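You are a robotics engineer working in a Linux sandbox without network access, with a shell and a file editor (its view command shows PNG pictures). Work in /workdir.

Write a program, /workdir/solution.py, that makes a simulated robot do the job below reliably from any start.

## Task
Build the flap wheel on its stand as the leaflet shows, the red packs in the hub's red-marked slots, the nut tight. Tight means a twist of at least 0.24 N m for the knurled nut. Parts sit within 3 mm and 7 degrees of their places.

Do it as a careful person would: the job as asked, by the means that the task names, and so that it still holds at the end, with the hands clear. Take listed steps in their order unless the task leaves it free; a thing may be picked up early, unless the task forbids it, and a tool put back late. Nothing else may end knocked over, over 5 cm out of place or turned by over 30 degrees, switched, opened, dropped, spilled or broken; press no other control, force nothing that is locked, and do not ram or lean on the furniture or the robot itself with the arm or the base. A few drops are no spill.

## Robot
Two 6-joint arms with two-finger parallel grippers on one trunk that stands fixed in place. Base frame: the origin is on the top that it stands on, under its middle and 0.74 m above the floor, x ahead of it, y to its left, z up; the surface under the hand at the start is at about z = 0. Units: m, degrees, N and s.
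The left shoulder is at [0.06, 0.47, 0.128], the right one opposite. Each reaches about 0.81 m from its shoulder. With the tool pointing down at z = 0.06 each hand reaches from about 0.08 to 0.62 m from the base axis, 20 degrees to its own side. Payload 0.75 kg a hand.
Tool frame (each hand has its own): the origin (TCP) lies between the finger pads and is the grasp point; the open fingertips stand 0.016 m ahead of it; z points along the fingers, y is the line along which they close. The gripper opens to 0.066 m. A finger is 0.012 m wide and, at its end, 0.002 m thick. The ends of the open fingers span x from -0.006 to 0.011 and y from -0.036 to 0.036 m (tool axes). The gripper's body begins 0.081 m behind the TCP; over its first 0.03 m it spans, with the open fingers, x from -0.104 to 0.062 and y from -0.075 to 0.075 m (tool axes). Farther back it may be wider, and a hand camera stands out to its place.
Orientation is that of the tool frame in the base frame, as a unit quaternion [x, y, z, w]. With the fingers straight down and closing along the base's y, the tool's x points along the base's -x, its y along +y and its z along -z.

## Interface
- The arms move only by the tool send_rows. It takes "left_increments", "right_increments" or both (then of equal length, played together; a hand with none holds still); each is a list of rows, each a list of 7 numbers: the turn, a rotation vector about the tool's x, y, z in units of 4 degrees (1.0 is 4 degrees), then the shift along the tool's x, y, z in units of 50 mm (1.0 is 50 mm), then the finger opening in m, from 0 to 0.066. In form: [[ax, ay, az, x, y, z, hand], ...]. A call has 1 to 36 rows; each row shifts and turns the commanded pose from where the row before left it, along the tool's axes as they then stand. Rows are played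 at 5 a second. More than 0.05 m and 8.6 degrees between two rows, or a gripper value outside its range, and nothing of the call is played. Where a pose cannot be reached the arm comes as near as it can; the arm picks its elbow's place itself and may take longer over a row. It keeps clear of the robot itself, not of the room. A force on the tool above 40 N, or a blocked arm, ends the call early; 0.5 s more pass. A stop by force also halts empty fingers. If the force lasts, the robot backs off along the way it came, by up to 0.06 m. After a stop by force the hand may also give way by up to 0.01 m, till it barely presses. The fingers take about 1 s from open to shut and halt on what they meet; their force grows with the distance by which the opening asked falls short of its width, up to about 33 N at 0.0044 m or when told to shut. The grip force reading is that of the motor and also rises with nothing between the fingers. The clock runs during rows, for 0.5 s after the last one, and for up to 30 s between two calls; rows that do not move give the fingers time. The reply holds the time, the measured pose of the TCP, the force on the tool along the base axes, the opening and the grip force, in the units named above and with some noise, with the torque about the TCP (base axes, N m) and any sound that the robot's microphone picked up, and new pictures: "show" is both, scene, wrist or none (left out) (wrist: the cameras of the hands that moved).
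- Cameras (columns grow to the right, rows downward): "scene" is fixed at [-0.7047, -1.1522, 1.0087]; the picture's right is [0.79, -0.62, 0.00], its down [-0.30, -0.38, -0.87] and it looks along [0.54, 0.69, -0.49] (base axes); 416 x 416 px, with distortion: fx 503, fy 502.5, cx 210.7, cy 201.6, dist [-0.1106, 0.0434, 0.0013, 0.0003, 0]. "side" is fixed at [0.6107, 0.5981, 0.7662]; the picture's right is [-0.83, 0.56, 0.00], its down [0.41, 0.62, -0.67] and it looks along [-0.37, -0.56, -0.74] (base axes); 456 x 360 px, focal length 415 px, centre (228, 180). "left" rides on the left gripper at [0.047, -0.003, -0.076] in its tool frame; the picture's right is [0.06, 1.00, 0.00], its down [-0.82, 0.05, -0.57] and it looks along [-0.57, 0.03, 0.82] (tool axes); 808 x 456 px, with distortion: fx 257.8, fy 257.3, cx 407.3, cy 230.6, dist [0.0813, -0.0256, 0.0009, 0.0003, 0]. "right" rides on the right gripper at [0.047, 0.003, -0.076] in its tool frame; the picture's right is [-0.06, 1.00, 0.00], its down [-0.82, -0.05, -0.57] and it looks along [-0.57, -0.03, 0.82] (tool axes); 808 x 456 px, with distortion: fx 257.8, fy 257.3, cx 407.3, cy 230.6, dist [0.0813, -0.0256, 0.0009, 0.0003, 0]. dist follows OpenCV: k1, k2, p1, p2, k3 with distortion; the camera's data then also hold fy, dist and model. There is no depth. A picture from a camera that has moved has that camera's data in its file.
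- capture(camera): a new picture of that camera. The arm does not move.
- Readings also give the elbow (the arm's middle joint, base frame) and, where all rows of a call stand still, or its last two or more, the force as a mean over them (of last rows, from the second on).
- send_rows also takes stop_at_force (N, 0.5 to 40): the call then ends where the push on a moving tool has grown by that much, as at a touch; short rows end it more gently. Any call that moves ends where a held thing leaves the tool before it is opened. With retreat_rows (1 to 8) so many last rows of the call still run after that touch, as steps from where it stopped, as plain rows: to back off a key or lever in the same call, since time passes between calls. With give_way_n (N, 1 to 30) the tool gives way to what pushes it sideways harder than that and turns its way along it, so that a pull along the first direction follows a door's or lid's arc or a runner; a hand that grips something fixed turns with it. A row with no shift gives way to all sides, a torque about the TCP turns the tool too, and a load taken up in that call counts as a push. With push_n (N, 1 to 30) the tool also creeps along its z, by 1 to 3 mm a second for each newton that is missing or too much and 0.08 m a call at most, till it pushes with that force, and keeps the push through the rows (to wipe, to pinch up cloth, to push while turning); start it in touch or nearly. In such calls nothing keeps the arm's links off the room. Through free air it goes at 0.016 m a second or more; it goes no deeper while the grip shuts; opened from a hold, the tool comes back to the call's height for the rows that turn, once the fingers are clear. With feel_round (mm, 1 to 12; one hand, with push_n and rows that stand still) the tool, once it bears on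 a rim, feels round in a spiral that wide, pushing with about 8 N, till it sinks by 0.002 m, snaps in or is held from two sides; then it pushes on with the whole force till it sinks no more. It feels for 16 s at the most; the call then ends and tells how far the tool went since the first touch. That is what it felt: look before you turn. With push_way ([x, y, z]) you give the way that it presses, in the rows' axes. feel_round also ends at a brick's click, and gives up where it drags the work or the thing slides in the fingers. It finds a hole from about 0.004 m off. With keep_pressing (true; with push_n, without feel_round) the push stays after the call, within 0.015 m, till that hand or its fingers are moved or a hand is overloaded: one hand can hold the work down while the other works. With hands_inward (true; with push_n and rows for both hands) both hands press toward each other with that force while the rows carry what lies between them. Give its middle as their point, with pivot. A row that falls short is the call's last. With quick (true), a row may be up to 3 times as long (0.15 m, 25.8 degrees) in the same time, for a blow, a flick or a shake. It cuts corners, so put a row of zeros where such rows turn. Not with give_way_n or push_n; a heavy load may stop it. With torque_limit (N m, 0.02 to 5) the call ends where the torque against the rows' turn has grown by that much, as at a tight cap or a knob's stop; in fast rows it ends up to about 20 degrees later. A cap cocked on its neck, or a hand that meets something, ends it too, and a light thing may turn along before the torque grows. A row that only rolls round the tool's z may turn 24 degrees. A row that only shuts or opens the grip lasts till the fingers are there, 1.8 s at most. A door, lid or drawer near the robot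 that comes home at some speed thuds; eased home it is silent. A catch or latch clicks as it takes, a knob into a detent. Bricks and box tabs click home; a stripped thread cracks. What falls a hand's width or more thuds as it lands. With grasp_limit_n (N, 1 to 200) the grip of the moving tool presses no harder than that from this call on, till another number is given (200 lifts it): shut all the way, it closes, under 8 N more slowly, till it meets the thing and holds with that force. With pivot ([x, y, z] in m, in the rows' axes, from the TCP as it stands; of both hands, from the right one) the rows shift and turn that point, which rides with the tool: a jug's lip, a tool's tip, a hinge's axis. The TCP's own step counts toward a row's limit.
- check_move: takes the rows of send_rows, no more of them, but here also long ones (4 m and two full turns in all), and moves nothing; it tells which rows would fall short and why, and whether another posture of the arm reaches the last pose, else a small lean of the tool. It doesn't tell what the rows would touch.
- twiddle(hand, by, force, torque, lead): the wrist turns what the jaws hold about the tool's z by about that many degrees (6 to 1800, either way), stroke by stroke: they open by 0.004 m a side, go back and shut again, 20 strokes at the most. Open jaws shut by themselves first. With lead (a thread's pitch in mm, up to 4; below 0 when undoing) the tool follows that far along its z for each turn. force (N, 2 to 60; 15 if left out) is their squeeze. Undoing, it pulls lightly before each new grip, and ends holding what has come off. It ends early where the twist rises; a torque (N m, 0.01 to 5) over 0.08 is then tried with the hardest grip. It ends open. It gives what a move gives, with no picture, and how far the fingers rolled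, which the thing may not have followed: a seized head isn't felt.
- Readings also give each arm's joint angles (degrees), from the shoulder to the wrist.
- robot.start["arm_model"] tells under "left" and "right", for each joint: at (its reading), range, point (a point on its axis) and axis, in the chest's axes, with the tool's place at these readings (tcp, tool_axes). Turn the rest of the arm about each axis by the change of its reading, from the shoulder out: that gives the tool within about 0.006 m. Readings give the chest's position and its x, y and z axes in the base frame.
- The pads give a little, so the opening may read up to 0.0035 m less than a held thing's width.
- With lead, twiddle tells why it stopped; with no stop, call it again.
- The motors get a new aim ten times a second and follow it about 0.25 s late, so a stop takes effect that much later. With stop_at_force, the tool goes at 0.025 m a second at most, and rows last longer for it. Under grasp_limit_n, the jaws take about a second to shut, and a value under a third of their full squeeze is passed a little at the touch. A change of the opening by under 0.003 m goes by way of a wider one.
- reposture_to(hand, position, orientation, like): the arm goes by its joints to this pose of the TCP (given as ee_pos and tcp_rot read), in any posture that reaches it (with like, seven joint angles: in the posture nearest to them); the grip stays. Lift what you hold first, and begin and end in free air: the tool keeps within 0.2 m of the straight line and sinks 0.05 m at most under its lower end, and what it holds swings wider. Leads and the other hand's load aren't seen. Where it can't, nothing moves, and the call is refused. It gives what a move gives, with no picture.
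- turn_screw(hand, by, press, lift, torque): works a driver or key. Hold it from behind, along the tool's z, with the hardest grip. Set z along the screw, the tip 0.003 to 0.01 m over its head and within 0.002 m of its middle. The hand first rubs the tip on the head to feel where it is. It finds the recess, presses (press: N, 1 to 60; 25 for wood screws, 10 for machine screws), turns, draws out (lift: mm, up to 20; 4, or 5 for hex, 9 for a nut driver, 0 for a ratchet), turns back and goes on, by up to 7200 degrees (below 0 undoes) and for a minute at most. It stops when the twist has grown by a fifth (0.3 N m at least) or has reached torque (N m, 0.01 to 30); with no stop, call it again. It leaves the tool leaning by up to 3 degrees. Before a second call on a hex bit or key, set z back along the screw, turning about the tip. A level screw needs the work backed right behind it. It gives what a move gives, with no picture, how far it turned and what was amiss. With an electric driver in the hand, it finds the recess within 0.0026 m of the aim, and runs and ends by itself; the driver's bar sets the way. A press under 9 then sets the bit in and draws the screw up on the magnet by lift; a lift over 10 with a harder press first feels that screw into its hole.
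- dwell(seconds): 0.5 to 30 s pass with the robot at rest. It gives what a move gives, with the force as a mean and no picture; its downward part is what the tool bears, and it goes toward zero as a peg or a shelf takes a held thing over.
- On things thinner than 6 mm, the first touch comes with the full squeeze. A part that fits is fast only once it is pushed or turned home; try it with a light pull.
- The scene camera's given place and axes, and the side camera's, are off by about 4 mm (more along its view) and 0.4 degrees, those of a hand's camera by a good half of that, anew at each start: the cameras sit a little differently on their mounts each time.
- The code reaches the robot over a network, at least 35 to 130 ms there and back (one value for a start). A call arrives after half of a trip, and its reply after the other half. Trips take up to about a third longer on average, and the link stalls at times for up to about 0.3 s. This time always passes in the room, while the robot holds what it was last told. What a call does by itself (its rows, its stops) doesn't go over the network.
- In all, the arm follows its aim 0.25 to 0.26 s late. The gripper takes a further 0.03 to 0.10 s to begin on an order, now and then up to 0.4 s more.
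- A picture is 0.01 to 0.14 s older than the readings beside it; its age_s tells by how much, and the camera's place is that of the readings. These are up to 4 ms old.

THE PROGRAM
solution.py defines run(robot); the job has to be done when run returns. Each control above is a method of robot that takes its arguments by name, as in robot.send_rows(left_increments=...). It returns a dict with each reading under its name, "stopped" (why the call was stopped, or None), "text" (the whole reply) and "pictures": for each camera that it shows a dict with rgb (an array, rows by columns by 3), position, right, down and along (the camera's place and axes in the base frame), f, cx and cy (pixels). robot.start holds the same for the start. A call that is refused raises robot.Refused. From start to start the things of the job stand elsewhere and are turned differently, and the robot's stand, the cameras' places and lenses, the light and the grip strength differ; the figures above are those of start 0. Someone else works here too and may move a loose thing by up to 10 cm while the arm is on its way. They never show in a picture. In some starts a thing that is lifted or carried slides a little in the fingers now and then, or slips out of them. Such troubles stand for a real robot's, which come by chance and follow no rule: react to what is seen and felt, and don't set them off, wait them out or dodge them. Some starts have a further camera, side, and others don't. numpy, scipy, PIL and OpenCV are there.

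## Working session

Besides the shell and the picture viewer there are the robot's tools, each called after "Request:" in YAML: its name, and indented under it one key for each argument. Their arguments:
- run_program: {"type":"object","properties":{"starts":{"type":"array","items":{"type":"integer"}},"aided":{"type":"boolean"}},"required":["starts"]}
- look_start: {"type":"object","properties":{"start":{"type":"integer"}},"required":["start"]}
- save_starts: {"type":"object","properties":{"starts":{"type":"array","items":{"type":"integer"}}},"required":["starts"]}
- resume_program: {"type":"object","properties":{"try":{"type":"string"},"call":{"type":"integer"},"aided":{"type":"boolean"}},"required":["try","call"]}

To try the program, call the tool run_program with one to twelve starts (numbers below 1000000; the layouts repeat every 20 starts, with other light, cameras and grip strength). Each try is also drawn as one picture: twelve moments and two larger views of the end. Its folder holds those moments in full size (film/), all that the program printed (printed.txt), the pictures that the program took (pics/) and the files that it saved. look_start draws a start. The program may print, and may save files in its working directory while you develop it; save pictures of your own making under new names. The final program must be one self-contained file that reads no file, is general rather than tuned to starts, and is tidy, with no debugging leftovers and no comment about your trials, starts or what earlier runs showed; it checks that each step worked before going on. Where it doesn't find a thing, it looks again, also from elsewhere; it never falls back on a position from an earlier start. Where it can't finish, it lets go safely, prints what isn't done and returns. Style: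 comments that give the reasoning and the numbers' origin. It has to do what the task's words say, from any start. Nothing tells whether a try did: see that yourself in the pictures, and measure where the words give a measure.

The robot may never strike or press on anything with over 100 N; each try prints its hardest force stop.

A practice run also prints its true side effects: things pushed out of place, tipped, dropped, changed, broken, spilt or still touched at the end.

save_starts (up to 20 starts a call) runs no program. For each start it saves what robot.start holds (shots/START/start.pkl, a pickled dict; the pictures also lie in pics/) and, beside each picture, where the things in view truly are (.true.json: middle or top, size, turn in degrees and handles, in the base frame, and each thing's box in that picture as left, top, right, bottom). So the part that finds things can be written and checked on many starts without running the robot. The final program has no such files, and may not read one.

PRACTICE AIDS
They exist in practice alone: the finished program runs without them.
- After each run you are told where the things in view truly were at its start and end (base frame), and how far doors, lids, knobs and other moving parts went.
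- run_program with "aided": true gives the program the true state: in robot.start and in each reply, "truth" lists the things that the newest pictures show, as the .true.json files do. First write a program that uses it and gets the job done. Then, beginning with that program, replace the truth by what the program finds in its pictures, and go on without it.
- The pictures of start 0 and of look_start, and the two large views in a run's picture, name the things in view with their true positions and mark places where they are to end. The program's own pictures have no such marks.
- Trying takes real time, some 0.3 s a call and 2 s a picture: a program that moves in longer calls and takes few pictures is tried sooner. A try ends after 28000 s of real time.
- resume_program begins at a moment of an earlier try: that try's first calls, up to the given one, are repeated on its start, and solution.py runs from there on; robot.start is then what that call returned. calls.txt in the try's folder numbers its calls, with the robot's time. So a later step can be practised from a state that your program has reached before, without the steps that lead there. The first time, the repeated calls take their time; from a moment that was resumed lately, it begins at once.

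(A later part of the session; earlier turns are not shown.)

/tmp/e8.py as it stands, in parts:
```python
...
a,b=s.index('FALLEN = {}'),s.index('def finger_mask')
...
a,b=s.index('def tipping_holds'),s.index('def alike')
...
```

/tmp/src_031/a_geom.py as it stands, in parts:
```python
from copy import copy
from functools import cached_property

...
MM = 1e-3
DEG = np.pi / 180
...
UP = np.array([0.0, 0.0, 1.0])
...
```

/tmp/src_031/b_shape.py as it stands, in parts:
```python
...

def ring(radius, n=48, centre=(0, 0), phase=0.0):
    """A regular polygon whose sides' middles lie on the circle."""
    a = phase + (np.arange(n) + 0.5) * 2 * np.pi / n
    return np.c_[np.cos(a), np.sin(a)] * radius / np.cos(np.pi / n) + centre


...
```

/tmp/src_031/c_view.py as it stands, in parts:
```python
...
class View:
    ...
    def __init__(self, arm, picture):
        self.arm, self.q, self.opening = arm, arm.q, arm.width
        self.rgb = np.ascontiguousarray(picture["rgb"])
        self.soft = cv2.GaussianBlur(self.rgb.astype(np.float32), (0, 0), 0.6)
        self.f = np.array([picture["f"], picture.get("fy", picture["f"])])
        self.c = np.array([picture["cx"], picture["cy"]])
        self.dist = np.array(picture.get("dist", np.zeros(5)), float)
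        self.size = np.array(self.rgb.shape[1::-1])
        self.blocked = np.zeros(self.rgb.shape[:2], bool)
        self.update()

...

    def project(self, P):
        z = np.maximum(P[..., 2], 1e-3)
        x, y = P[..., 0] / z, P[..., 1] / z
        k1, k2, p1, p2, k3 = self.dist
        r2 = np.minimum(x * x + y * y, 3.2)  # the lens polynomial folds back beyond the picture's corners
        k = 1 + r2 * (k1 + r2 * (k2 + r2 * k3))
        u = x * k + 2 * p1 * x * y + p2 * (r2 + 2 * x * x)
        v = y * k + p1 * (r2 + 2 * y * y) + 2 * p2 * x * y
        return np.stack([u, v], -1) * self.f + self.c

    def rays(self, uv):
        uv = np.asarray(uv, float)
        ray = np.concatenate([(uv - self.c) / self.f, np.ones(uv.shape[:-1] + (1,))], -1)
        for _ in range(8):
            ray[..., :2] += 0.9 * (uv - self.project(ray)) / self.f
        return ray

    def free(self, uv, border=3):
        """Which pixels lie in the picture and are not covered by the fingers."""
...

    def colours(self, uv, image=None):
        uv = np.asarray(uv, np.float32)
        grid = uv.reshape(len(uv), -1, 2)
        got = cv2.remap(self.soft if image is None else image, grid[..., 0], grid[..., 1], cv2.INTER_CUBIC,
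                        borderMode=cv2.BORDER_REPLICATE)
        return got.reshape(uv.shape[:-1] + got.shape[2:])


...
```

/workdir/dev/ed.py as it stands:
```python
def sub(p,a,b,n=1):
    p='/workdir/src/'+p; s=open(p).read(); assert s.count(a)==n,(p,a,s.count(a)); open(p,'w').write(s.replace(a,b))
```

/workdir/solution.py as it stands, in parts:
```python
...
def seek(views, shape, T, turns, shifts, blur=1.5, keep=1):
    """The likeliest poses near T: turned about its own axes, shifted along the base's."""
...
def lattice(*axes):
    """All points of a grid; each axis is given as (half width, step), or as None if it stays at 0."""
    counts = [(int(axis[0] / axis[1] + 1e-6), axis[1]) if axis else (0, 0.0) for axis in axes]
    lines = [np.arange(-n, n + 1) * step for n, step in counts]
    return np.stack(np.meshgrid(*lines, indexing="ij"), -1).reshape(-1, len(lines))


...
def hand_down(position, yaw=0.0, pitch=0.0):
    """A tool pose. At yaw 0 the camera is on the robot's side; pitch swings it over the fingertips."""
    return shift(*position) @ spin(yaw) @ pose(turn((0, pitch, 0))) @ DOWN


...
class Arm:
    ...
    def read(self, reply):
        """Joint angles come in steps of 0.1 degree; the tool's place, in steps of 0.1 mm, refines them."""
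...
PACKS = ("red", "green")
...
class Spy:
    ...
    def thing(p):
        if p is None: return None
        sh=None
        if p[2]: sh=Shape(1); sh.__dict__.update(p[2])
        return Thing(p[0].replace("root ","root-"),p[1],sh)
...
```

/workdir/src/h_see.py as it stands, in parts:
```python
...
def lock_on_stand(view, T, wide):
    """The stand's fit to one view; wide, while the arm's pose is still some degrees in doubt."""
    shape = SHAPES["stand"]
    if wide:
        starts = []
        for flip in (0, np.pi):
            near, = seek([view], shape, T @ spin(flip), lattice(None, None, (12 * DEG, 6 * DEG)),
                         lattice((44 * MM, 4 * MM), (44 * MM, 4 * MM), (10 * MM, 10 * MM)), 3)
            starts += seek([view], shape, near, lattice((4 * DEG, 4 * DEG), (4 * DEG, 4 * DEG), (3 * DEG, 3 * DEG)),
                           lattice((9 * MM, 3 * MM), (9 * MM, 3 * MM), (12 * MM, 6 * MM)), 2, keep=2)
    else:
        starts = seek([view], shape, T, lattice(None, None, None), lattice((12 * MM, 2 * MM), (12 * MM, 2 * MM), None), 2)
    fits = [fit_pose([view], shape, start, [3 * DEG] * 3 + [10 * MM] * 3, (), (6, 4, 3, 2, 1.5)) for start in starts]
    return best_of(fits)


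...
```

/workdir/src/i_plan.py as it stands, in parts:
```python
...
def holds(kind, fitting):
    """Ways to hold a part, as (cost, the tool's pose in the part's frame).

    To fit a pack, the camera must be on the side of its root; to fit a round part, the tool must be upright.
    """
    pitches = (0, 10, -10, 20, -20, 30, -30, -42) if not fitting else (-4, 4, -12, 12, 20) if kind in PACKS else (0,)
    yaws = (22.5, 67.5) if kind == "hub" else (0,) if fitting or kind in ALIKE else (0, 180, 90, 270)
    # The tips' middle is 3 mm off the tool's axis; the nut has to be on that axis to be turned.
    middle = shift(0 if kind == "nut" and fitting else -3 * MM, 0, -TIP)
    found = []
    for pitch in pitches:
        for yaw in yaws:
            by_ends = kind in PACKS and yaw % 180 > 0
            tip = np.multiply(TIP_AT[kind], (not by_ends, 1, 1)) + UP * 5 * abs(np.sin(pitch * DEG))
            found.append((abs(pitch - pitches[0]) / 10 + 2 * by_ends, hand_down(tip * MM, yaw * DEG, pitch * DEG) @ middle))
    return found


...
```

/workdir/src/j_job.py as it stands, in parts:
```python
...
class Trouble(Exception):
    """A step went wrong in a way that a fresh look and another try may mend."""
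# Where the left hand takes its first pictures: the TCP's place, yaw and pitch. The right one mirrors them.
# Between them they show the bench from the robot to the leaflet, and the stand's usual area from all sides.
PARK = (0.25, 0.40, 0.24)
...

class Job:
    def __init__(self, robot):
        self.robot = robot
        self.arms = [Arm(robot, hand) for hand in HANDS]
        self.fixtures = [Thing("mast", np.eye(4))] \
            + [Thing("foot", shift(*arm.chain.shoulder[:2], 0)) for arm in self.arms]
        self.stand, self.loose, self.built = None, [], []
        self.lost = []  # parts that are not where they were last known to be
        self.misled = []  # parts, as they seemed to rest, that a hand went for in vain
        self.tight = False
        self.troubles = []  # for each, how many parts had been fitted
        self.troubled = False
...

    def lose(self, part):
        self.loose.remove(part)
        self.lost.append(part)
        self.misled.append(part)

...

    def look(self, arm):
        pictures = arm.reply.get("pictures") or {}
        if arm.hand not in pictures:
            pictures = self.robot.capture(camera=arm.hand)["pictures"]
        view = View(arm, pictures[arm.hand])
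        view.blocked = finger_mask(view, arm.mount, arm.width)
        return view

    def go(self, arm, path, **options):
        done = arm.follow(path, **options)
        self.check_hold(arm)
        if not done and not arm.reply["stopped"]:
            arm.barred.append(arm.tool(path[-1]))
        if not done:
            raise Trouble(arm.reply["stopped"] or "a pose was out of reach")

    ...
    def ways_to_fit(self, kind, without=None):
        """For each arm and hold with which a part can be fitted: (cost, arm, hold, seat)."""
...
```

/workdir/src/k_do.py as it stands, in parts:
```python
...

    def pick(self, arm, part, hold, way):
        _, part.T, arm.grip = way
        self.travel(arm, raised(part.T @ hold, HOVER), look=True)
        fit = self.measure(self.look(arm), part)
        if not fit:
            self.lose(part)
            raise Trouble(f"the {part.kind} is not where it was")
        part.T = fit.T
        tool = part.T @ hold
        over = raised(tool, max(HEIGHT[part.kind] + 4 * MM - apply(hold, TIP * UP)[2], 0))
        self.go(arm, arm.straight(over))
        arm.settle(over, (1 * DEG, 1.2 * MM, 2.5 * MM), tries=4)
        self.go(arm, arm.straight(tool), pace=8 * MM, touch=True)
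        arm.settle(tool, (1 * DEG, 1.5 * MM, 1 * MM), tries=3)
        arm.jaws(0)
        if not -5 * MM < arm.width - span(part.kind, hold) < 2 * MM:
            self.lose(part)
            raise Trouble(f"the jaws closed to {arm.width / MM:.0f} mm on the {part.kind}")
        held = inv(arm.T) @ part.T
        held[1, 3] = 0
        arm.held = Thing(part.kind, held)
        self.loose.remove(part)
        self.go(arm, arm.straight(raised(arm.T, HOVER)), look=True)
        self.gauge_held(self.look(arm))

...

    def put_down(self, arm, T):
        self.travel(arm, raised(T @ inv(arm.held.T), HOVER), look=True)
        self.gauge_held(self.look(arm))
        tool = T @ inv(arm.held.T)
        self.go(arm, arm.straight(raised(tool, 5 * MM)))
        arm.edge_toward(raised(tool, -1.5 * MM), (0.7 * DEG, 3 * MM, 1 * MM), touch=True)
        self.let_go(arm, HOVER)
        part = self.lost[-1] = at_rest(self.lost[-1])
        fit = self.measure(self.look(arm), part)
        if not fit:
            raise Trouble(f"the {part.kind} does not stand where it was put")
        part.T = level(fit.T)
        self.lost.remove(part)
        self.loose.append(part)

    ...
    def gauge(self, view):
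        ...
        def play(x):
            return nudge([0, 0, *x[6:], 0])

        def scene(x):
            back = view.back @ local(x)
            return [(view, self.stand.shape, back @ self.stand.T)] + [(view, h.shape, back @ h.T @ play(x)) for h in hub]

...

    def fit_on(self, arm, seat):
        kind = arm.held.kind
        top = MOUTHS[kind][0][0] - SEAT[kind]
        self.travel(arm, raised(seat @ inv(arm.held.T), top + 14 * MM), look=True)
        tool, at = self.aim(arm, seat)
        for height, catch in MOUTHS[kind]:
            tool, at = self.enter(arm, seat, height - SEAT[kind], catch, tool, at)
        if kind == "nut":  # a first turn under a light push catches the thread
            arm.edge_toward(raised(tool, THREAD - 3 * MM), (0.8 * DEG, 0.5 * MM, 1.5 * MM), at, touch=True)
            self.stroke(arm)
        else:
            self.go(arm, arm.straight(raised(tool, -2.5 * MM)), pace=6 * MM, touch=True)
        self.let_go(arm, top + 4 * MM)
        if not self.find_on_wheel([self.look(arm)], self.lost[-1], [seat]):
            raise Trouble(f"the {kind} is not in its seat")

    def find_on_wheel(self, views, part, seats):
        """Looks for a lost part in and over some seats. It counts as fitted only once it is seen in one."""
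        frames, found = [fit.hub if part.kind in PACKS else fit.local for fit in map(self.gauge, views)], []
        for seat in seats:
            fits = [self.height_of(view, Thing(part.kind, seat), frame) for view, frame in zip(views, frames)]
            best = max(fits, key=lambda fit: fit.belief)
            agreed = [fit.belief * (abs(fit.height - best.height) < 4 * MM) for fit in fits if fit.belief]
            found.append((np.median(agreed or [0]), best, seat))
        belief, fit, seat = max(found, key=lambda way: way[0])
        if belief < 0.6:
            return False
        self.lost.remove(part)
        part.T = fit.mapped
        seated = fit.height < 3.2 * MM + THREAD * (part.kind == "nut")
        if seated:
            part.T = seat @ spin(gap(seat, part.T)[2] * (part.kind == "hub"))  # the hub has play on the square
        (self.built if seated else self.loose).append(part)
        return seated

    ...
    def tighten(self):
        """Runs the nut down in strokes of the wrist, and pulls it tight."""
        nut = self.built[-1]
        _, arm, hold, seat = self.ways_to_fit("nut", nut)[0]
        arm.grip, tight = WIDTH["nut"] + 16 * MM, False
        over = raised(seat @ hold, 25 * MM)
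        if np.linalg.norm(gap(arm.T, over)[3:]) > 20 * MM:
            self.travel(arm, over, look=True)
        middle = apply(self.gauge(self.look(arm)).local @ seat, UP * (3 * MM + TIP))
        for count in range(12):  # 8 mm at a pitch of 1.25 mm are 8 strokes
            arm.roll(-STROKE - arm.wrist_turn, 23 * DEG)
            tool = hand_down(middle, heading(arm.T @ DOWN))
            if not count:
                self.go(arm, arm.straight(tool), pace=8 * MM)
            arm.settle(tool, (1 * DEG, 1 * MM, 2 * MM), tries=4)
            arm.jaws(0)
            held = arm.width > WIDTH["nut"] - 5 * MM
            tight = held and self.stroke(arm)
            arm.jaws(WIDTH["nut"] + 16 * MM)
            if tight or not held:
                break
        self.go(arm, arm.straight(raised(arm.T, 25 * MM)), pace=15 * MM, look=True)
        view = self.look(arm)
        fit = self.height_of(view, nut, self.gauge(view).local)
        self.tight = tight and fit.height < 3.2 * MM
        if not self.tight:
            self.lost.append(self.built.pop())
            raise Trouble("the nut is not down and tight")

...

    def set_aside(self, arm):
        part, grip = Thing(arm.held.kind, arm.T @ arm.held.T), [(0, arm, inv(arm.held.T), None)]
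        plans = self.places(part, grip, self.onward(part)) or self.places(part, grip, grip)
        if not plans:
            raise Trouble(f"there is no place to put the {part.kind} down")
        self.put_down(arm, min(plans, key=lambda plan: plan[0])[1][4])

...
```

```bash
cd /workdir && cp -r src /tmp/src_032 && cat > /tmp/e2.py <<'EOF'
exec(open('dev/ed.py').read())
sub('a_geom.py','from copy import copy\n','''"""Builds the flap wheel on its stand: flange, hub, four red and four green packs, cover, spacer and nut.

The parts fit with a millimetre or two of play, while the hands lie some degrees from where they are read. So:

1. Both hand cameras look round. Edge models of the stand and the parts are fitted to the pictures, and the same
   sightings give each arm's joint offsets.
2. Each part is measured once more from close by, just before it is taken, as someone may have moved it.
3. Over the spindle, one picture shows both the held part and its seat, so that the arm's errors cancel. The part
   goes through each narrow place under a light push, and counts as fitted only once it is seen in its seat.
4. The wrist runs the nut down, and turns on till the twist is well over what is asked.

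Whatever goes wrong raises Trouble. The hands are then freed, what is lost is looked for, and the step is tried anew.
Lengths are in metres and angles in radians, unless a comment says otherwise.
"""
from copy import copy
''')
sub('b_shape.py','centre=(0, 0), phase=0.0)','centre=(0, 0))')
sub('b_shape.py','a = phase + (np','a = (np')
sub('c_view.py','self.arm, self.q, self.opening = arm, arm.q, arm.width','self.arm, self.q = arm, arm.q')
sub('c_view.py','''    def rays(self, uv):
        uv = np.asarray(uv, float)
        ray = np.concatenate([(uv - self.c) / self.f, np.ones(uv.shape[:-1] + (1,))], -1)
        for _ in range(8):
            ray[..., :2] += 0.9 * (uv - self.project(ray)) / self.f
        return ray

''','')
sub('c_view.py','def colours(self, uv, image=None):','def colours(self, uv):')
sub('c_view.py','''        got = cv2.remap(self.soft if image is None else image, grid[..., 0], grid[..., 1], cv2.INTER_CUBIC,
                        borderMode=cv2.BORDER_REPLICATE)''','''        got = cv2.remap(self.soft, grid[..., 0], grid[..., 1], cv2.INTER_CUBIC, borderMode=cv2.BORDER_REPLICATE)''')
sub('c_view.py','''    def project(self, P):
''','''    def project(self, P):
        """The pixels of points in the camera's frame, by OpenCV's lens model."""
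''')
sub('h_see.py','''        starts = seek([view], shape, T, lattice(None, None, None), lattice((12 * MM, 2 * MM), (12 * MM, 2 * MM), None), 2)''',
'''        starts = seek([view], shape, T, [0 * UP], lattice((12 * MM, 2 * MM), (12 * MM, 2 * MM), None), 2)''')
sub('i_plan.py','''            found.append((abs(pitch - pitches[0]) / 10 + 2 * by_ends, hand_down(tip * MM, yaw * DEG, pitch * DEG) @ middle))''',
'''            cost = abs(pitch - pitches[0]) / 10 + 2 * by_ends
            found.append((cost, hand_down(tip * MM, yaw * DEG, pitch * DEG) @ middle))''')
sub('j_job.py',"and the stand's usual area from all sides.","and its middle from all sides.")
sub('j_job.py','''class Job:
''','''class Job:
    """What is known of the bench, and the steps that change it."""

''')
sub('j_job.py','''    def lose(self, part):
''','''    def lose(self, part):
        """Notes that a part is not as it seemed to be, so that it will be looked for."""
''')
sub('j_job.py','''    def look(self, arm):
''','''    def look(self, arm):
        """The picture that came with the hand's last move, or else a new one."""
''')
sub('j_job.py','''    def go(self, arm, path, **options):
''','''    def go(self, arm, path, **options):
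        """Follows a path, and checks that the hand got there with what it held."""
''')
sub('k_do.py','''            return [(view, self.stand.shape, back @ self.stand.T)] + [(view, h.shape, back @ h.T @ play(x)) for h in hub]''',
'''            return [(view, self.stand.shape, back @ self.stand.T)] \\
                + [(view, thing.shape, back @ thing.T @ play(x)) for thing in hub]''')
sub('k_do.py','''    def pick(self, arm, part, hold, way):
''','''    def pick(self, arm, part, hold, way):
        """Measures a part anew and takes it up. The jaws' width and a picture tell whether they have it."""
''')
sub('k_do.py','''    def put_down(self, arm, T):
''','''    def put_down(self, arm, T):
        """Sets the held part on the table, aiming 1.5 mm low so that it is down before the jaws open."""
''')
sub('k_do.py','''    def fit_on(self, arm, seat):
''','''    def fit_on(self, arm, seat):
        """Takes the held part down to its seat, lets go, and looks whether it is there."""
''')
sub('k_do.py','''        if belief < 0.6:
            return False''','''        # A pack's neighbours shade it, but its colour is plain: an empty slot gets at most 0.4.
        if belief < (0.5 if part.kind in PACKS and len(views) > 1 else 0.6):
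            return False''')
sub('k_do.py','''        _, arm, hold, seat = self.ways_to_fit("nut", nut)[0]
''','''        ways = self.ways_to_fit("nut", nut)
        if not ways:
            raise Trouble("no hand can turn the nut")
        _, arm, hold, seat = ways[0]
''')
sub('k_do.py','''    def set_aside(self, arm):
''','''    def set_aside(self, arm):
        """Puts the held part on a free spot; if it can, on one from which it can be taken on."""
''')
EOF
python3 /tmp/e2.py && cat src/*.py > solution.py && python3 -c "import ast;ast.parse(open('solution.py').read())" && awk 'length>120' solution.py; grep -n "^# -----" -B3 solution.py | head -80; tail -c 200 solution.py | cat -A | tail -3
```

```text
26-UP = np.array([0.0, 0.0, 1.0])
27-
28-
29:# ---------------------------------------------------------------- poses (4 x 4 matrices)
--
102-    return np.arccos(np.clip(T[2, 2], -1, 1))
103-
104-
105:# ---------------------------------------------------------------- edge models
--
201-    return np.asarray(points) @ turn((0, 0, angle))[:2, :2].T
202-
203-
204:# ---------------------------------------------------------------- pictures
--
365-        return self.weight * np.exp(-0.5 * (self.misses(T) / tolerance) ** 2)
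366-
367-
368:# ---------------------------------------------------------------- fitting shapes to pictures
--
461-    return fit
462-
463-
464:# ---------------------------------------------------------------- the arms
--
700-                return False
701-
702-
703:# ---------------------------------------------------------------- the parts
--
849-    return inv(fit.poses[0]), fit.quality[0]
850-
851-
852:# ---------------------------------------------------------------- the room
--
952-               body[:, 2].min() - 2 * BODY_MARGIN)
953-
954-
955:# ---------------------------------------------------------------- finding things
--
1241-    return sightings
1242-
1243-
1244:# ---------------------------------------------------------------- planning holds and ways
--
1364-    return max(tried, key=lambda pair: pair[0])[1]
1365-
1366-
1367:# ---------------------------------------------------------------- the job
$
def run(robot):$
    Job(robot).work()$
```

Request:
run_program:
  starts: [112,113,114,115,116,117,118,119,120,121,122,123]

```text
start 112: the program ran to its end; ended at 741 s after 300 calls; force stops 0; side effects: none; picture: runs/033_start112/film.png
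truly, at the start (base frame, m): steel flange middle [0.384, -0.065, 0.004], turned -134.0 degrees; slotted hub middle [0.423, -0.369, 0.018], turned -164.0 degrees; red flap pack middle [0.177, 0.238, 0.018], turned -14.0 degrees; green flap pack middle [0.179, 0.061, 0.018], turned 46.0 degrees; red flap pack middle [0.368, 0.257, 0.018], turned 175.0 degrees; green flap pack middle [0.323, -0.201, 0.018], turned 122.0 degrees; red flap pack middle [0.302, 0.121, 0.018], turned 115.0 degrees; green flap pack middle [0.179, -0.01, 0.018], turned -80.0 degrees; red flap pack middle [0.313, 0.323, 0.018], turned 115.0 degrees; green flap pack middle [0.151, -0.203, 0.018], turned -5.0 degrees; blue cover plate middle [0.409, 0.157, 0.004], turned -104.0 degrees; black spacer middle [0.402, 0.059, 0.004], turned 94.0 degrees; knurled nut middle [0.02, -0.187, 0.009], turned -124.0 degrees; leaflet middle [0.573, -0.044, 0.133], turned -87.0 degrees; parts bin middle [0.58, -0.57, 0.063], turned -90.0 degrees
truly, at the end (base frame, m): steel flange middle [0.295, -0.01, 0.034], turned -75.0 degrees; slotted hub middle [0.295, -0.01, 0.056], turned -90.0 degrees; red flap pack middle [0.251, -0.01, 0.055], turned -180.0 degrees; green flap pack middle [0.325, 0.021, 0.055], turned 45.0 degrees; red flap pack middle [0.338, -0.01, 0.055], turned 0.0 degrees; green flap pack middle [0.326, -0.041, 0.055], turned -45.0 degrees; red flap pack middle [0.295, -0.054, 0.055], turned -90.0 degrees; green flap pack middle [0.264, -0.041, 0.055], turned -135.0 degrees; red flap pack middle [0.294, 0.033, 0.055], turned 90.0 degrees; green flap pack middle [0.264, 0.021, 0.055], turned 135.0 degrees; blue cover plate middle [0.296, -0.01, 0.078], turned -76.0 degrees; black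 spacer middle [0.295, -0.01, 0.086], turned -171.0 degrees; knurled nut middle [0.295, -0.01, 0.098], turned -170.0 degrees; parts bin middle [0.58, -0.57, 0.063], turned -90.0 degrees; wire brush middle [0.61, 0.47, 0.02], turned -82.0 degrees
The wheel is built and its nut is tight.

start 113: the program ran to its end; ended at 836 s after 330 calls; force stops 0; side effects: none; picture: runs/033_start113/film.png
truly, at the start (base frame, m): steel flange middle [0.386, 0.201, 0.004], turned 6.0 degrees; slotted hub middle [0.19, -0.202, 0.018], turned 137.0 degrees; red flap pack middle [0.211, 0.391, 0.018], turned 64.0 degrees; green flap pack middle [0.11, -0.306, 0.018], turned 113.0 degrees; red flap pack middle [0.178, 0.154, 0.018], turned 76.0 degrees; green flap pack middle [0.396, -0.268, 0.018], turned 114.0 degrees; red flap pack middle [0.432, 0.089, 0.018], turned -30.0 degrees; green flap pack middle [0.231, -0.312, 0.018], turned 149.0 degrees; red flap pack middle [0.327, 0.38, 0.018], turned 58.0 degrees; green flap pack middle [0.272, -0.152, 0.018], turned -62.0 degrees; blue cover plate middle [0.049, 0.206, 0.004], turned 95.0 degrees; black spacer middle [0.205, -0.008, 0.004], turned -168.0 degrees; knurled nut middle [0.129, 0.017, 0.009], turned 10.0 degrees; leaflet middle [0.592, 0.073, 0.133], turned -85.0 degrees
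truly, at the end (base frame, m): steel flange middle [0.295, 0.04, 0.034], turned -10.0 degrees; slotted hub middle [0.295, 0.04, 0.056], turned 179.0 degrees; red flap pack middle [0.295, 0.084, 0.055], turned 89.0 degrees; green flap pack middle [0.264, 0.01, 0.055], turned -136.0 degrees; red flap pack middle [0.251, 0.04, 0.055], turned 179.0 degrees; green flap pack middle [0.325, 0.009, 0.055], turned -46.0 degrees; red flap pack middle [0.338, 0.039, 0.055], turned -1.0 degrees; green flap pack middle [0.265, 0.072, 0.055], turned 134.0 degrees; red flap pack middle [0.295, -0.004, 0.055], turned -90.0 degrees; green flap pack middle [0.326, 0.07, 0.055], turned 44.0 degrees; blue cover plate middle [0.295, 0.04, 0.078], turned 127.0 degrees; black spacer middle [0.294, 0.04, 0.086], turned -83.0 degrees; knurled nut middle [0.295, 0.04, 0.098], turned -42.0 degrees; parts bin middle [0.58, -0.52, 0.063], turned -90.0 degrees; wire brush middle [0.61, 0.52, 0.02], turned -82.0 degrees
Trouble: the cover has slipped out of the fingers
Trouble: the nut is not where it was
The wheel is built and its nut is tight.

start 114: the program ran to its end; ended at 672 s after 264 calls; force stops 0; side effects: none; picture: runs/033_start114/film.png
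truly, at the start (base frame, m): steel flange middle [0.148, 0.149, 0.004], turned -127.0 degrees; slotted hub middle [0.219, -0.138, 0.018], turned -155.0 degrees; red flap pack middle [0.298, 0.348, 0.018], turned 89.0 degrees; green flap pack middle [0.17, -0.076, 0.018], turned 180.0 degrees; red flap pack middle [0.385, 0.101, 0.018], turned 104.0 degrees; green flap pack middle [0.14, -0.212, 0.018], turned 94.0 degrees; red flap pack middle [0.065, 0.259, 0.018], turned -80.0 degrees; green flap pack middle [0.334, -0.311, 0.018], turned -3.0 degrees; red flap pack middle [0.414, 0.275, 0.018], turned -40.0 degrees; green flap pack middle [0.39, -0.158, 0.018], turned 109.0 degrees; blue cover plate middle [0.333, 0.224, 0.004], turned -171.0 degrees; black spacer middle [0.248, -0.214, 0.004], turned -27.0 degrees; knurled nut middle [0.254, -0.336, 0.009], turned -92.0 degrees; leaflet middle [0.584, -0.015, 0.133], turned -97.0 degrees
truly, at the end (base frame, m): steel flange middle [0.295, -0.01, 0.034], turned -106.0 degrees; slotted hub middle [0.295, -0.01, 0.056], turned -180.0 degrees; red flap pack middle [0.339, -0.01, 0.055], turned 0.0 degrees; green flap pack middle [0.326, 0.021, 0.055], turned 45.0 degrees; red flap pack middle [0.296, -0.053, 0.055], turned -90.0 degrees; green flap pack middle [0.327, -0.04, 0.055], turned -45.0 degrees; red flap pack middle [0.295, 0.034, 0.055], turned 90.0 degrees; green flap pack middle [0.265, 0.021, 0.055], turned 135.0 degrees; red flap pack middle [0.252, -0.01, 0.055], turned -180.0 degrees; green flap pack middle [0.265, -0.041, 0.055], turned -135.0 degrees; blue cover plate middle [0.295, -0.01, 0.078], turned -180.0 degrees; black spacer middle [0.295, -0.009, 0.086], turned -10.0 degrees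; knurled nut middle [0.295, -0.01, 0.098], turned -77.0 degrees; parts bin middle [0.58, -0.57, 0.063], turned -90.0 degrees; wire brush middle [0.61, 0.47, 0.02], turned -82.0 degrees
Trouble: the cover is not where it was
The wheel is built and its nut is tight.

start 115: the program ran to its end; ended at 807 s after 309 calls; force stops 0; side effects: none; picture: runs/033_start115/film.png
truly, at the start (base frame, m): steel flange middle [0.222, 0.247, 0.004], turned -33.0 degrees; slotted hub middle [0.337, -0.372, 0.018], turned -60.0 degrees; red flap pack middle [0.209, 0.121, 0.018], turned 115.0 degrees; green flap pack middle [0.056, -0.231, 0.018], turned 88.0 degrees; red flap pack middle [0.359, 0.352, 0.018], turned -159.0 degrees; green flap pack middle [0.216, -0.195, 0.018], turned -117.0 degrees; red flap pack middle [0.359, 0.244, 0.018], turned -91.0 degrees; green flap pack middle [0.319, 0.031, 0.018], turned 115.0 degrees; red flap pack middle [0.018, 0.228, 0.018], turned -179.0 degrees; green flap pack middle [0.116, -0.061, 0.018], turned -5.0 degrees; blue cover plate middle [0.038, 0.123, 0.004], turned 120.0 degrees; black spacer middle [0.301, -0.056, 0.004], turned 115.0 degrees; knurled nut middle [0.158, -0.125, 0.009], turned -73.0 degrees; leaflet middle [0.495, -0.087, 0.133], turned -89.0 degrees; wire brush middle [0.51, 0.47, 0.02], turned -82.0 degrees
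truly, at the end (base frame, m): steel flange middle [0.195, -0.011, 0.034], turned -48.0 degrees; slotted hub middle [0.195, -0.01, 0.056], turned 0.0 degrees; red flap pack middle [0.195, 0.033, 0.055], turned 90.0 degrees; green flap pack middle [0.225, 0.021, 0.055], turned 45.0 degrees; red flap pack middle [0.151, -0.01, 0.055], turned 180.0 degrees; green flap pack middle [0.164, -0.041, 0.055], turned -135.0 degrees; red flap pack middle [0.194, -0.054, 0.055], turned -90.0 degrees; green flap pack middle [0.226, -0.041, 0.055], turned -45.0 degrees; red flap pack middle [0.238, -0.011, 0.055], turned 0.0 degrees; green flap pack middle [0.164, 0.021, 0.055], turned 135.0 degrees; blue cover plate middle [0.195, -0.011, 0.078], turned -164.0 degrees; black spacer middle [0.195, -0.009, 0.086], turned -172.0 degrees; knurled nut middle [0.195, -0.01, 0.098], turned -62.0 degrees; wire brush middle [0.51, 0.47, 0.02], turned -82.0 degrees; parts bin middle [0.48, -0.57, 0.063], turned -90.0 degrees; leaflet middle [0.495, -0.087, 0.133], turned -89.0 degrees
The wheel is built and its nut is tight.

start 116: the program ran to its end; ended at 746 s after 271 calls; force stops 0; side effects: none; picture: runs/033_start116/film.png
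truly, at the start (base frame, m): steel flange middle [0.208, 0.311, 0.004], turned 62.0 degrees; slotted hub middle [0.297, -0.294, 0.018], turned 117.0 degrees; red flap pack middle [0.212, -0.111, 0.018], turned 30.0 degrees; green flap pack middle [0.399, 0.036, 0.018], turned -139.0 degrees; red flap pack middle [0.048, 0.198, 0.018], turned -58.0 degrees; green flap pack middle [0.158, -0.313, 0.018], turned -100.0 degrees; red flap pack middle [0.297, 0.167, 0.018], turned 82.0 degrees; green flap pack middle [0.089, -0.213, 0.018], turned 25.0 degrees; red flap pack middle [0.116, 0.063, 0.018], turned -49.0 degrees; green flap pack middle [0.119, -0.143, 0.018], turned -2.0 degrees; blue cover plate middle [0.288, -0.122, 0.004], turned 91.0 degrees; black spacer middle [0.348, -0.053, 0.004], turned 170.0 degrees; knurled nut middle [0.17, 0.138, 0.009], turned -57.0 degrees; wire brush middle [0.56, 0.52, 0.02], turned -82.0 degrees; parts bin middle [0.53, -0.52, 0.063], turned -90.0 degrees; leaflet middle [0.552, -0.028, 0.133], turned -92.0 degrees
truly, at the end (base frame, m): steel flange middle [0.245, 0.04, 0.034], turned 31.0 degrees; slotted hub middle [0.245, 0.04, 0.056], turned 179.0 degrees; red flap pack middle [0.201, 0.041, 0.055], turned 179.0 degrees; green flap pack middle [0.275, 0.008, 0.055], turned -46.0 degrees; red flap pack middle [0.244, -0.003, 0.055], turned -91.0 degrees; green flap pack middle [0.276, 0.07, 0.055], turned 44.0 degrees; red flap pack middle [0.288, 0.039, 0.055], turned -1.0 degrees; green flap pack middle [0.214, 0.01, 0.055], turned -136.0 degrees; red flap pack middle [0.246, 0.084, 0.055], turned 89.0 degrees; green flap pack middle [0.215, 0.072, 0.055], turned 134.0 degrees; blue cover plate middle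 [0.245, 0.041, 0.078], turned 89.0 degrees; black spacer middle [0.245, 0.04, 0.086], turned -161.0 degrees; knurled nut middle [0.245, 0.04, 0.098], turned -71.0 degrees; parts bin middle [0.53, -0.52, 0.063], turned -90.0 degrees; wire brush middle [0.56, 0.52, 0.02], turned -82.0 degrees
Trouble: the hub is not where it was
Trouble: the green is not in its seat
The wheel is built and its nut is tight.

start 117: the program ran to its end; ended at 800 s after 310 calls; force stops 0; side effects: none; picture: runs/033_start117/film.png
truly, at the start (base frame, m): steel flange middle [0.23, 0.242, 0.004], turned -98.0 degrees; slotted hub middle [0.159, -0.049, 0.018], turned 109.0 degrees; red flap pack middle [0.055, 0.189, 0.018], turned 136.0 degrees; green flap pack middle [0.073, 0.057, 0.018], turned -103.0 degrees; red flap pack middle [0.302, 0.311, 0.018], turned 124.0 degrees; green flap pack middle [0.346, -0.05, 0.018], turned -133.0 degrees; red flap pack middle [0.102, 0.323, 0.018], turned -53.0 degrees; green flap pack middle [0.322, 0.053, 0.018], turned 51.0 degrees; red flap pack middle [0.159, 0.226, 0.018], turned 97.0 degrees; green flap pack middle [0.19, -0.184, 0.018], turned 102.0 degrees; blue cover plate middle [0.32, 0.179, 0.004], turned 107.0 degrees; black spacer middle [0.314, -0.124, 0.004], turned -29.0 degrees; knurled nut middle [0.132, 0.102, 0.009], turned -29.0 degrees; parts bin middle [0.53, -0.52, 0.063], turned -90.0 degrees; wire brush middle [0.56, 0.52, 0.02], turned -82.0 degrees
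truly, at the end (base frame, m): steel flange middle [0.245, 0.041, 0.034], turned -158.0 degrees; slotted hub middle [0.245, 0.04, 0.056], turned 179.0 degrees; red flap pack middle [0.245, -0.003, 0.055], turned -91.0 degrees; green flap pack middle [0.215, 0.072, 0.055], turned 133.0 degrees; red flap pack middle [0.289, 0.039, 0.055], turned -1.0 degrees; green flap pack middle [0.277, 0.07, 0.055], turned 44.0 degrees; red flap pack middle [0.202, 0.041, 0.055], turned 179.0 degrees; green flap pack middle [0.275, 0.008, 0.055], turned -46.0 degrees; red flap pack middle [0.246, 0.084, 0.055], turned 89.0 degrees; green flap pack middle [0.213, 0.01, 0.055], turned -136.0 degrees; blue cover plate middle [0.245, 0.041, 0.078], turned 120.0 degrees; black spacer middle [0.245, 0.04, 0.086], turned 7.0 degrees; knurled nut middle [0.245, 0.04, 0.098], turned -75.0 degrees; parts bin middle [0.53, -0.52, 0.063], turned -90.0 degrees; wire brush middle [0.56, 0.52, 0.02], turned -82.0 degrees
The wheel is built and its nut is tight.

start 118: the program ran to its end; ended at 664 s after 271 calls; force stops 0; side effects: none; picture: runs/033_start118/film.png
truly, at the start (base frame, m): steel flange middle [0.252, 0.194, 0.004], turned -70.0 degrees; slotted hub middle [0.344, 0.099, 0.018], turned -55.0 degrees; red flap pack middle [0.109, 0.231, 0.018], turned -173.0 degrees; green flap pack middle [0.336, -0.124, 0.018], turned -2.0 degrees; red flap pack middle [0.352, 0.278, 0.018], turned -129.0 degrees; green flap pack middle [0.061, -0.184, 0.018], turned 76.0 degrees; red flap pack middle [0.342, 0.18, 0.018], turned 44.0 degrees; green flap pack middle [0.19, -0.127, 0.018], turned 128.0 degrees; red flap pack middle [0.205, 0.347, 0.018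], turned 32.0 degrees; green flap pack middle [0.457, -0.237, 0.018], turned -15.0 degrees; blue cover plate middle [0.098, 0.109, 0.004], turned 18.0 degrees; black spacer middle [0.137, 0.189, 0.004], turned -103.0 degrees; knurled nut middle [0.262, -0.097, 0.009], turned 99.0 degrees; leaflet middle [0.525, 0.064, 0.133], turned -82.0 degrees
truly, at the end (base frame, m): steel flange middle [0.245, 0.039, 0.034], turned -87.0 degrees; slotted hub middle [0.245, 0.04, 0.056], turned -90.0 degrees; red flap pack middle [0.201, 0.04, 0.055], turned 180.0 degrees; green flap pack middle [0.214, 0.009, 0.055], turned -135.0 degrees; red flap pack middle [0.246, 0.084, 0.055], turned 90.0 degrees; green flap pack middle [0.276, 0.009, 0.055], turned -45.0 degrees; red flap pack middle [0.289, 0.039, 0.055], turned 0.0 degrees; green flap pack middle [0.215, 0.071, 0.055], turned 135.0 degrees; red flap pack middle [0.245, -0.003, 0.055], turned -90.0 degrees; green flap pack middle [0.276, 0.071, 0.055], turned 45.0 degrees; blue cover plate middle [0.245, 0.039, 0.078], turned 32.0 degrees; black spacer middle [0.245, 0.039, 0.086], turned -98.0 degrees; knurled nut middle [0.245, 0.04, 0.098], turned 58.0 degrees; parts bin middle [0.53, -0.52, 0.063], turned -90.0 degrees; wire brush middle [0.56, 0.52, 0.02], turned -82.0 degrees
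The wheel is built and its nut is tight.

start 119: the program ran to its end; ended at 833 s after 328 calls; force stops 0; side effects: none; picture: runs/033_start119/film.png
truly, at the start (base frame, m): steel flange middle [0.003, -0.127, 0.004], turned 24.0 degrees; slotted hub middle [0.324, -0.452, 0.018], turned -135.0 degrees; red flap pack middle [0.115, 0.037, 0.018], turned 109.0 degrees; green flap pack middle [0.191, -0.264, 0.018], turned 136.0 degrees; red flap pack middle [0.459, 0.195, 0.018], turned 98.0 degrees; green flap pack middle [0.108, -0.315, 0.018], turned -140.0 degrees; red flap pack middle [0.058, 0.278, 0.018], turned -153.0 degrees; green flap pack middle [0.123, -0.056, 0.018], turned 38.0 degrees; red flap pack middle [0.356, 0.171, 0.018], turned 129.0 degrees; green flap pack middle [0.241, -0.365, 0.018], turned -51.0 degrees; blue cover plate middle [0.362, -0.02, 0.004], turned -47.0 degrees; black spacer middle [0.328, -0.259, 0.004], turned 147.0 degrees; knurled nut middle [0.335, -0.177, 0.009], turned -25.0 degrees; wire brush middle [0.56, 0.42, 0.02], turned -82.0 degrees
truly, at the end (base frame, m): steel flange middle [0.246, -0.06, 0.034], turned -159.0 degrees; slotted hub middle [0.245, -0.06, 0.056], turned -91.0 degrees; red flap pack middle [0.289, -0.06, 0.055], turned -1.0 degrees; green flap pack middle [0.277, -0.029, 0.055], turned 44.0 degrees; red flap pack middle [0.202, -0.059, 0.055], turned 179.0 degrees; green flap pack middle [0.214, -0.089, 0.055], turned -136.0 degrees; red flap pack middle [0.246, -0.016, 0.055], turned 89.0 degrees; green flap pack middle [0.275, -0.091, 0.055], turned -46.0 degrees; red flap pack middle [0.245, -0.103, 0.055], turned -91.0 degrees; green flap pack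 middle [0.216, -0.028, 0.055], turned 134.0 degrees; blue cover plate middle [0.245, -0.061, 0.078], turned -32.0 degrees; black spacer middle [0.244, -0.059, 0.086], turned 164.0 degrees; knurled nut middle [0.245, -0.06, 0.098], turned -34.0 degrees; wire brush middle [0.56, 0.42, 0.02], turned -82.0 degrees; parts bin middle [0.53, -0.62, 0.063], turned -90.0 degrees
The wheel is built and its nut is tight.

start 120: the program ran to its end; ended at 832 s after 326 calls; force stops 0; side effects: none; picture: runs/033_start120/film.png
truly, at the start (base frame, m): steel flange middle [0.126, 0.018, 0.004], turned -14.0 degrees; slotted hub middle [0.334, -0.337, 0.018], turned -45.0 degrees; red flap pack middle [0.248, 0.23, 0.018], turned -21.0 degrees; green flap pack middle [0.45, 0.007, 0.018], turned -86.0 degrees; red flap pack middle [0.367, 0.388, 0.018], turned 148.0 degrees; green flap pack middle [0.307, -0.111, 0.018], turned 165.0 degrees; red flap pack middle [0.089, 0.11, 0.018], turned 75.0 degrees; green flap pack middle [0.424, 0.201, 0.018], turned -40.0 degrees; red flap pack middle [0.131, 0.332, 0.018], turned 140.0 degrees; green flap pack middle [0.452, -0.208, 0.018], turned 8.0 degrees; blue cover plate middle [0.265, 0.293, 0.004], turned 179.0 degrees; black spacer middle [0.43, 0.089, 0.004], turned 3.0 degrees; knurled nut middle [0.13, -0.124, 0.009], turned 95.0 degrees; leaflet middle [0.602, 0.045, 0.133], turned -88.0 degrees
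truly, at the end (base frame, m): steel flange middle [0.295, 0.09, 0.034], turned -45.0 degrees; slotted hub middle [0.295, 0.09, 0.056], turned -1.0 degrees; red flap pack middle [0.295, 0.046, 0.055], turned -91.0 degrees; green flap pack middle [0.326, 0.12, 0.055], turned 44.0 degrees; red flap pack middle [0.251, 0.09, 0.055], turned 179.0 degrees; green flap pack middle [0.264, 0.059, 0.055], turned -136.0 degrees; red flap pack middle [0.338, 0.089, 0.055], turned -1.0 degrees; green flap pack middle [0.325, 0.059, 0.055], turned -46.0 degrees; red flap pack middle [0.295, 0.133, 0.055], turned 89.0 degrees; green flap pack middle [0.265, 0.121, 0.055], turned 134.0 degrees; blue cover plate middle [0.296, 0.09, 0.078], turned 163.0 degrees; black spacer middle [0.295, 0.09, 0.086], turned 32.0 degrees; knurled nut middle [0.295, 0.09, 0.098], turned 69.0 degrees; parts bin middle [0.58, -0.47, 0.063], turned -90.0 degrees; wire brush middle [0.61, 0.57, 0.02], turned -82.0 degrees
Trouble: the green is not in its seat
The wheel is built and its nut is tight.

start 121: the program ran to its end; ended at 847 s after 345 calls; force stops 0; side effects: none; picture: runs/033_start121/film.png
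truly, at the start (base frame, m): steel flange middle [0.201, 0.368, 0.004], turned 66.0 degrees; slotted hub middle [0.126, -0.203, 0.018], turned -115.0 degrees; red flap pack middle [0.448, 0.159, 0.018], turned -90.0 degrees; green flap pack middle [0.333, 0.172, 0.018], turned -1.0 degrees; red flap pack middle [0.436, 0.337, 0.018], turned -112.0 degrees; green flap pack middle [0.318, -0.226, 0.018], turned 64.0 degrees; red flap pack middle [0.209, 0.136, 0.018], turned -113.0 degrees; green flap pack middle [0.144, 0.005, 0.018], turned 13.0 degrees; red flap pack middle [0.29, 0.427, 0.018], turned 126.0 degrees; green flap pack middle [0.442, -0.007, 0.018], turned 94.0 degrees; blue cover plate middle [0.336, 0.309, 0.004], turned -45.0 degrees; black spacer middle [0.064, -0.047, 0.004], turned -81.0 degrees; knurled nut middle [0.357, -0.087, 0.009], turned -83.0 degrees; leaflet middle [0.593, 0.128, 0.133], turned -96.0 degrees
truly, at the end (base frame, m): steel flange middle [0.296, 0.09, 0.034], turned 37.0 degrees; slotted hub middle [0.295, 0.09, 0.056], turned -91.0 degrees; red flap pack middle [0.295, 0.046, 0.055], turned -91.0 degrees; green flap pack middle [0.265, 0.121, 0.055], turned 134.0 degrees; red flap pack middle [0.339, 0.089, 0.055], turned -1.0 degrees; green flap pack middle [0.264, 0.06, 0.055], turned -136.0 degrees; red flap pack middle [0.252, 0.09, 0.055], turned 179.0 degrees; green flap pack middle [0.326, 0.059, 0.055], turned -46.0 degrees; red flap pack middle [0.296, 0.133, 0.055], turned 89.0 degrees; green flap pack middle [0.327, 0.12, 0.055], turned 44.0 degrees; blue cover plate middle [0.295, 0.089, 0.078], turned -74.0 degrees; black spacer middle [0.294, 0.09, 0.086], turned -66.0 degrees; knurled nut middle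 [0.295, 0.09, 0.098], turned -94.0 degrees; parts bin middle [0.58, -0.47, 0.063], turned -90.0 degrees; wire brush middle [0.61, 0.57, 0.02], turned -82.0 degrees
Trouble: the hub is not where it was
The wheel is built and its nut is tight.

start 122: the program ran to its end; ended at 810 s after 311 calls; force stops 0; side effects: none; picture: runs/033_start122/film.png
truly, at the start (base frame, m): steel flange middle [0.146, 0.107, 0.004], turned -58.0 degrees; slotted hub middle [0.332, -0.353, 0.018], turned -63.0 degrees; red flap pack middle [0.101, -0.054, 0.018], turned 13.0 degrees; green flap pack middle [0.148, -0.125, 0.018], turned 89.0 degrees; red flap pack middle [0.128, 0.223, 0.018], turned -145.0 degrees; green flap pack middle [0.343, -0.155, 0.018], turned 155.0 degrees; red flap pack middle [0.391, 0.067, 0.018], turned -120.0 degrees; green flap pack middle [0.452, 0.054, 0.018], turned -93.0 degrees; red flap pack middle [0.405, 0.157, 0.018], turned -29.0 degrees; green flap pack middle [0.373, -0.09, 0.018], turned 174.0 degrees; blue cover plate middle [0.301, 0.339, 0.004], turned -6.0 degrees; black spacer middle [0.462, -0.006, 0.004], turned -89.0 degrees; knurled nut middle [0.219, -0.037, 0.009], turned 47.0 degrees; leaflet middle [0.607, -0.054, 0.133], turned -90.0 degrees
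truly, at the end (base frame, m): steel flange middle [0.294, -0.009, 0.034], turned -43.0 degrees; slotted hub middle [0.295, -0.01, 0.056], turned 0.0 degrees; red flap pack middle [0.296, -0.053, 0.055], turned -90.0 degrees; green flap pack middle [0.326, -0.04, 0.055], turned -45.0 degrees; red flap pack middle [0.294, 0.034, 0.055], turned 90.0 degrees; green flap pack middle [0.264, 0.021, 0.055], turned 135.0 degrees; red flap pack middle [0.339, -0.01, 0.055], turned 0.0 degrees; green flap pack middle [0.326, 0.021, 0.055], turned 45.0 degrees; red flap pack middle [0.252, -0.01, 0.055], turned -180.0 degrees; green flap pack middle [0.265, -0.041, 0.055], turned -135.0 degrees; blue cover plate middle [0.295, -0.011, 0.078], turned -41.0 degrees; black spacer middle [0.295, -0.01, 0.086], turned -53.0 degrees; knurled nut middle [0.295, -0.01, 0.098], turned 57.0 degrees; parts bin middle [0.58, -0.57, 0.063], turned -90.0 degrees
Trouble: the nut has slipped out of the fingers
The wheel is built and its nut is tight.

start 123: the program ran to its end; ended at 756 s after 307 calls; force stops 0; side effects: none; picture: runs/033_start123/film.png
truly, at the start (base frame, m): steel flange middle [0.328, 0.201, 0.004], turned -86.0 degrees; slotted hub middle [0.241, 0.114, 0.018], turned -117.0 degrees; red flap pack middle [0.09, 0.054, 0.018], turned 17.0 degrees; green flap pack middle [0.099, -0.209, 0.018], turned -174.0 degrees; red flap pack middle [0.156, -0.029, 0.018], turned -49.0 degrees; green flap pack middle [0.347, -0.301, 0.018], turned 91.0 degrees; red flap pack middle [0.375, -0.024, 0.018], turned 27.0 degrees; green flap pack middle [0.313, -0.149, 0.018], turned -80.0 degrees; red flap pack middle [0.309, 0.396, 0.018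], turned 100.0 degrees; green flap pack middle [0.322, -0.423, 0.018], turned 145.0 degrees; blue cover plate middle [0.441, 0.243, 0.004], turned 128.0 degrees; black spacer middle [0.401, 0.051, 0.004], turned 89.0 degrees; knurled nut middle [0.073, -0.154, 0.009], turned 128.0 degrees; leaflet middle [0.579, -0.11, 0.133], turned -82.0 degrees; parts bin middle [0.58, -0.57, 0.063], turned -90.0 degrees
truly, at the end (base frame, m): steel flange middle [0.295, -0.01, 0.034], turned -105.0 degrees; slotted hub middle [0.295, -0.01, 0.056], turned -90.0 degrees; red flap pack middle [0.294, -0.054, 0.055], turned -90.0 degrees; green flap pack middle [0.263, -0.041, 0.055], turned -135.0 degrees; red flap pack middle [0.251, -0.011, 0.055], turned -180.0 degrees; green flap pack middle [0.325, -0.041, 0.055], turned -45.0 degrees; red flap pack middle [0.338, -0.01, 0.055], turned 0.0 degrees; green flap pack middle [0.325, 0.02, 0.055], turned 45.0 degrees; red flap pack middle [0.295, 0.033, 0.055], turned 90.0 degrees; green flap pack middle [0.264, 0.021, 0.055], turned 135.0 degrees; blue cover plate middle [0.295, -0.01, 0.078], turned 101.0 degrees; black spacer middle [0.295, -0.01, 0.086], turned -126.0 degrees; knurled nut middle [0.295, -0.01, 0.098], turned 90.0 degrees; parts bin middle [0.58, -0.57, 0.063], turned -90.0 degrees; wire brush middle [0.61, 0.47, 0.02], turned -82.0 degrees
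The wheel is built and its nut is tight.
```

```bash
cd /workdir && ls runs/033_start113 && tail -12 runs/033_start113/calls.txt | cut -c1-330; ls runs/033_start113/pics | tail -4; cp solution.py /tmp/solution_033.py; md5sum solution.py
```

```text
calls.txt
film
film.png
pics
printed.txt
solution.py
319 813.0 s send_rows
320 816.2 s send_rows
321 817.7 s send_rows
322 818.9 s send_rows
323 823.6 s send_rows
324 825.0 s send_rows
325 826.3 s send_rows
326 827.6 s send_rows
327 829.0 s send_rows
328 830.1 s send_rows
329 831.9 s send_rows
330 836.1 s send_rows
327_left.json
327_left.png
378_left.json
378_left.png
99adc19e9c2e2f6d2a260f051fe1e3e3  solution.py
```

```bash
cd /workdir && python3 - <<'EOF'
import cv2,glob,numpy as np,os
T=[]
for d in sorted(glob.glob('runs/033_start*')):
    f=sorted(glob.glob(d+'/pics/*.png'))[-1]; im=cv2.imread(f)[20:330,200:620].copy()
    cv2.putText(im,d[-3:],(5,22),0,.7,(0,0,255),2); T.append(im)
cv2.imwrite('v/a.png',np.vstack([np.hstack(T[i:i+4]) for i in (0,4,8)]))
EOF
```

```text
(no output)
```

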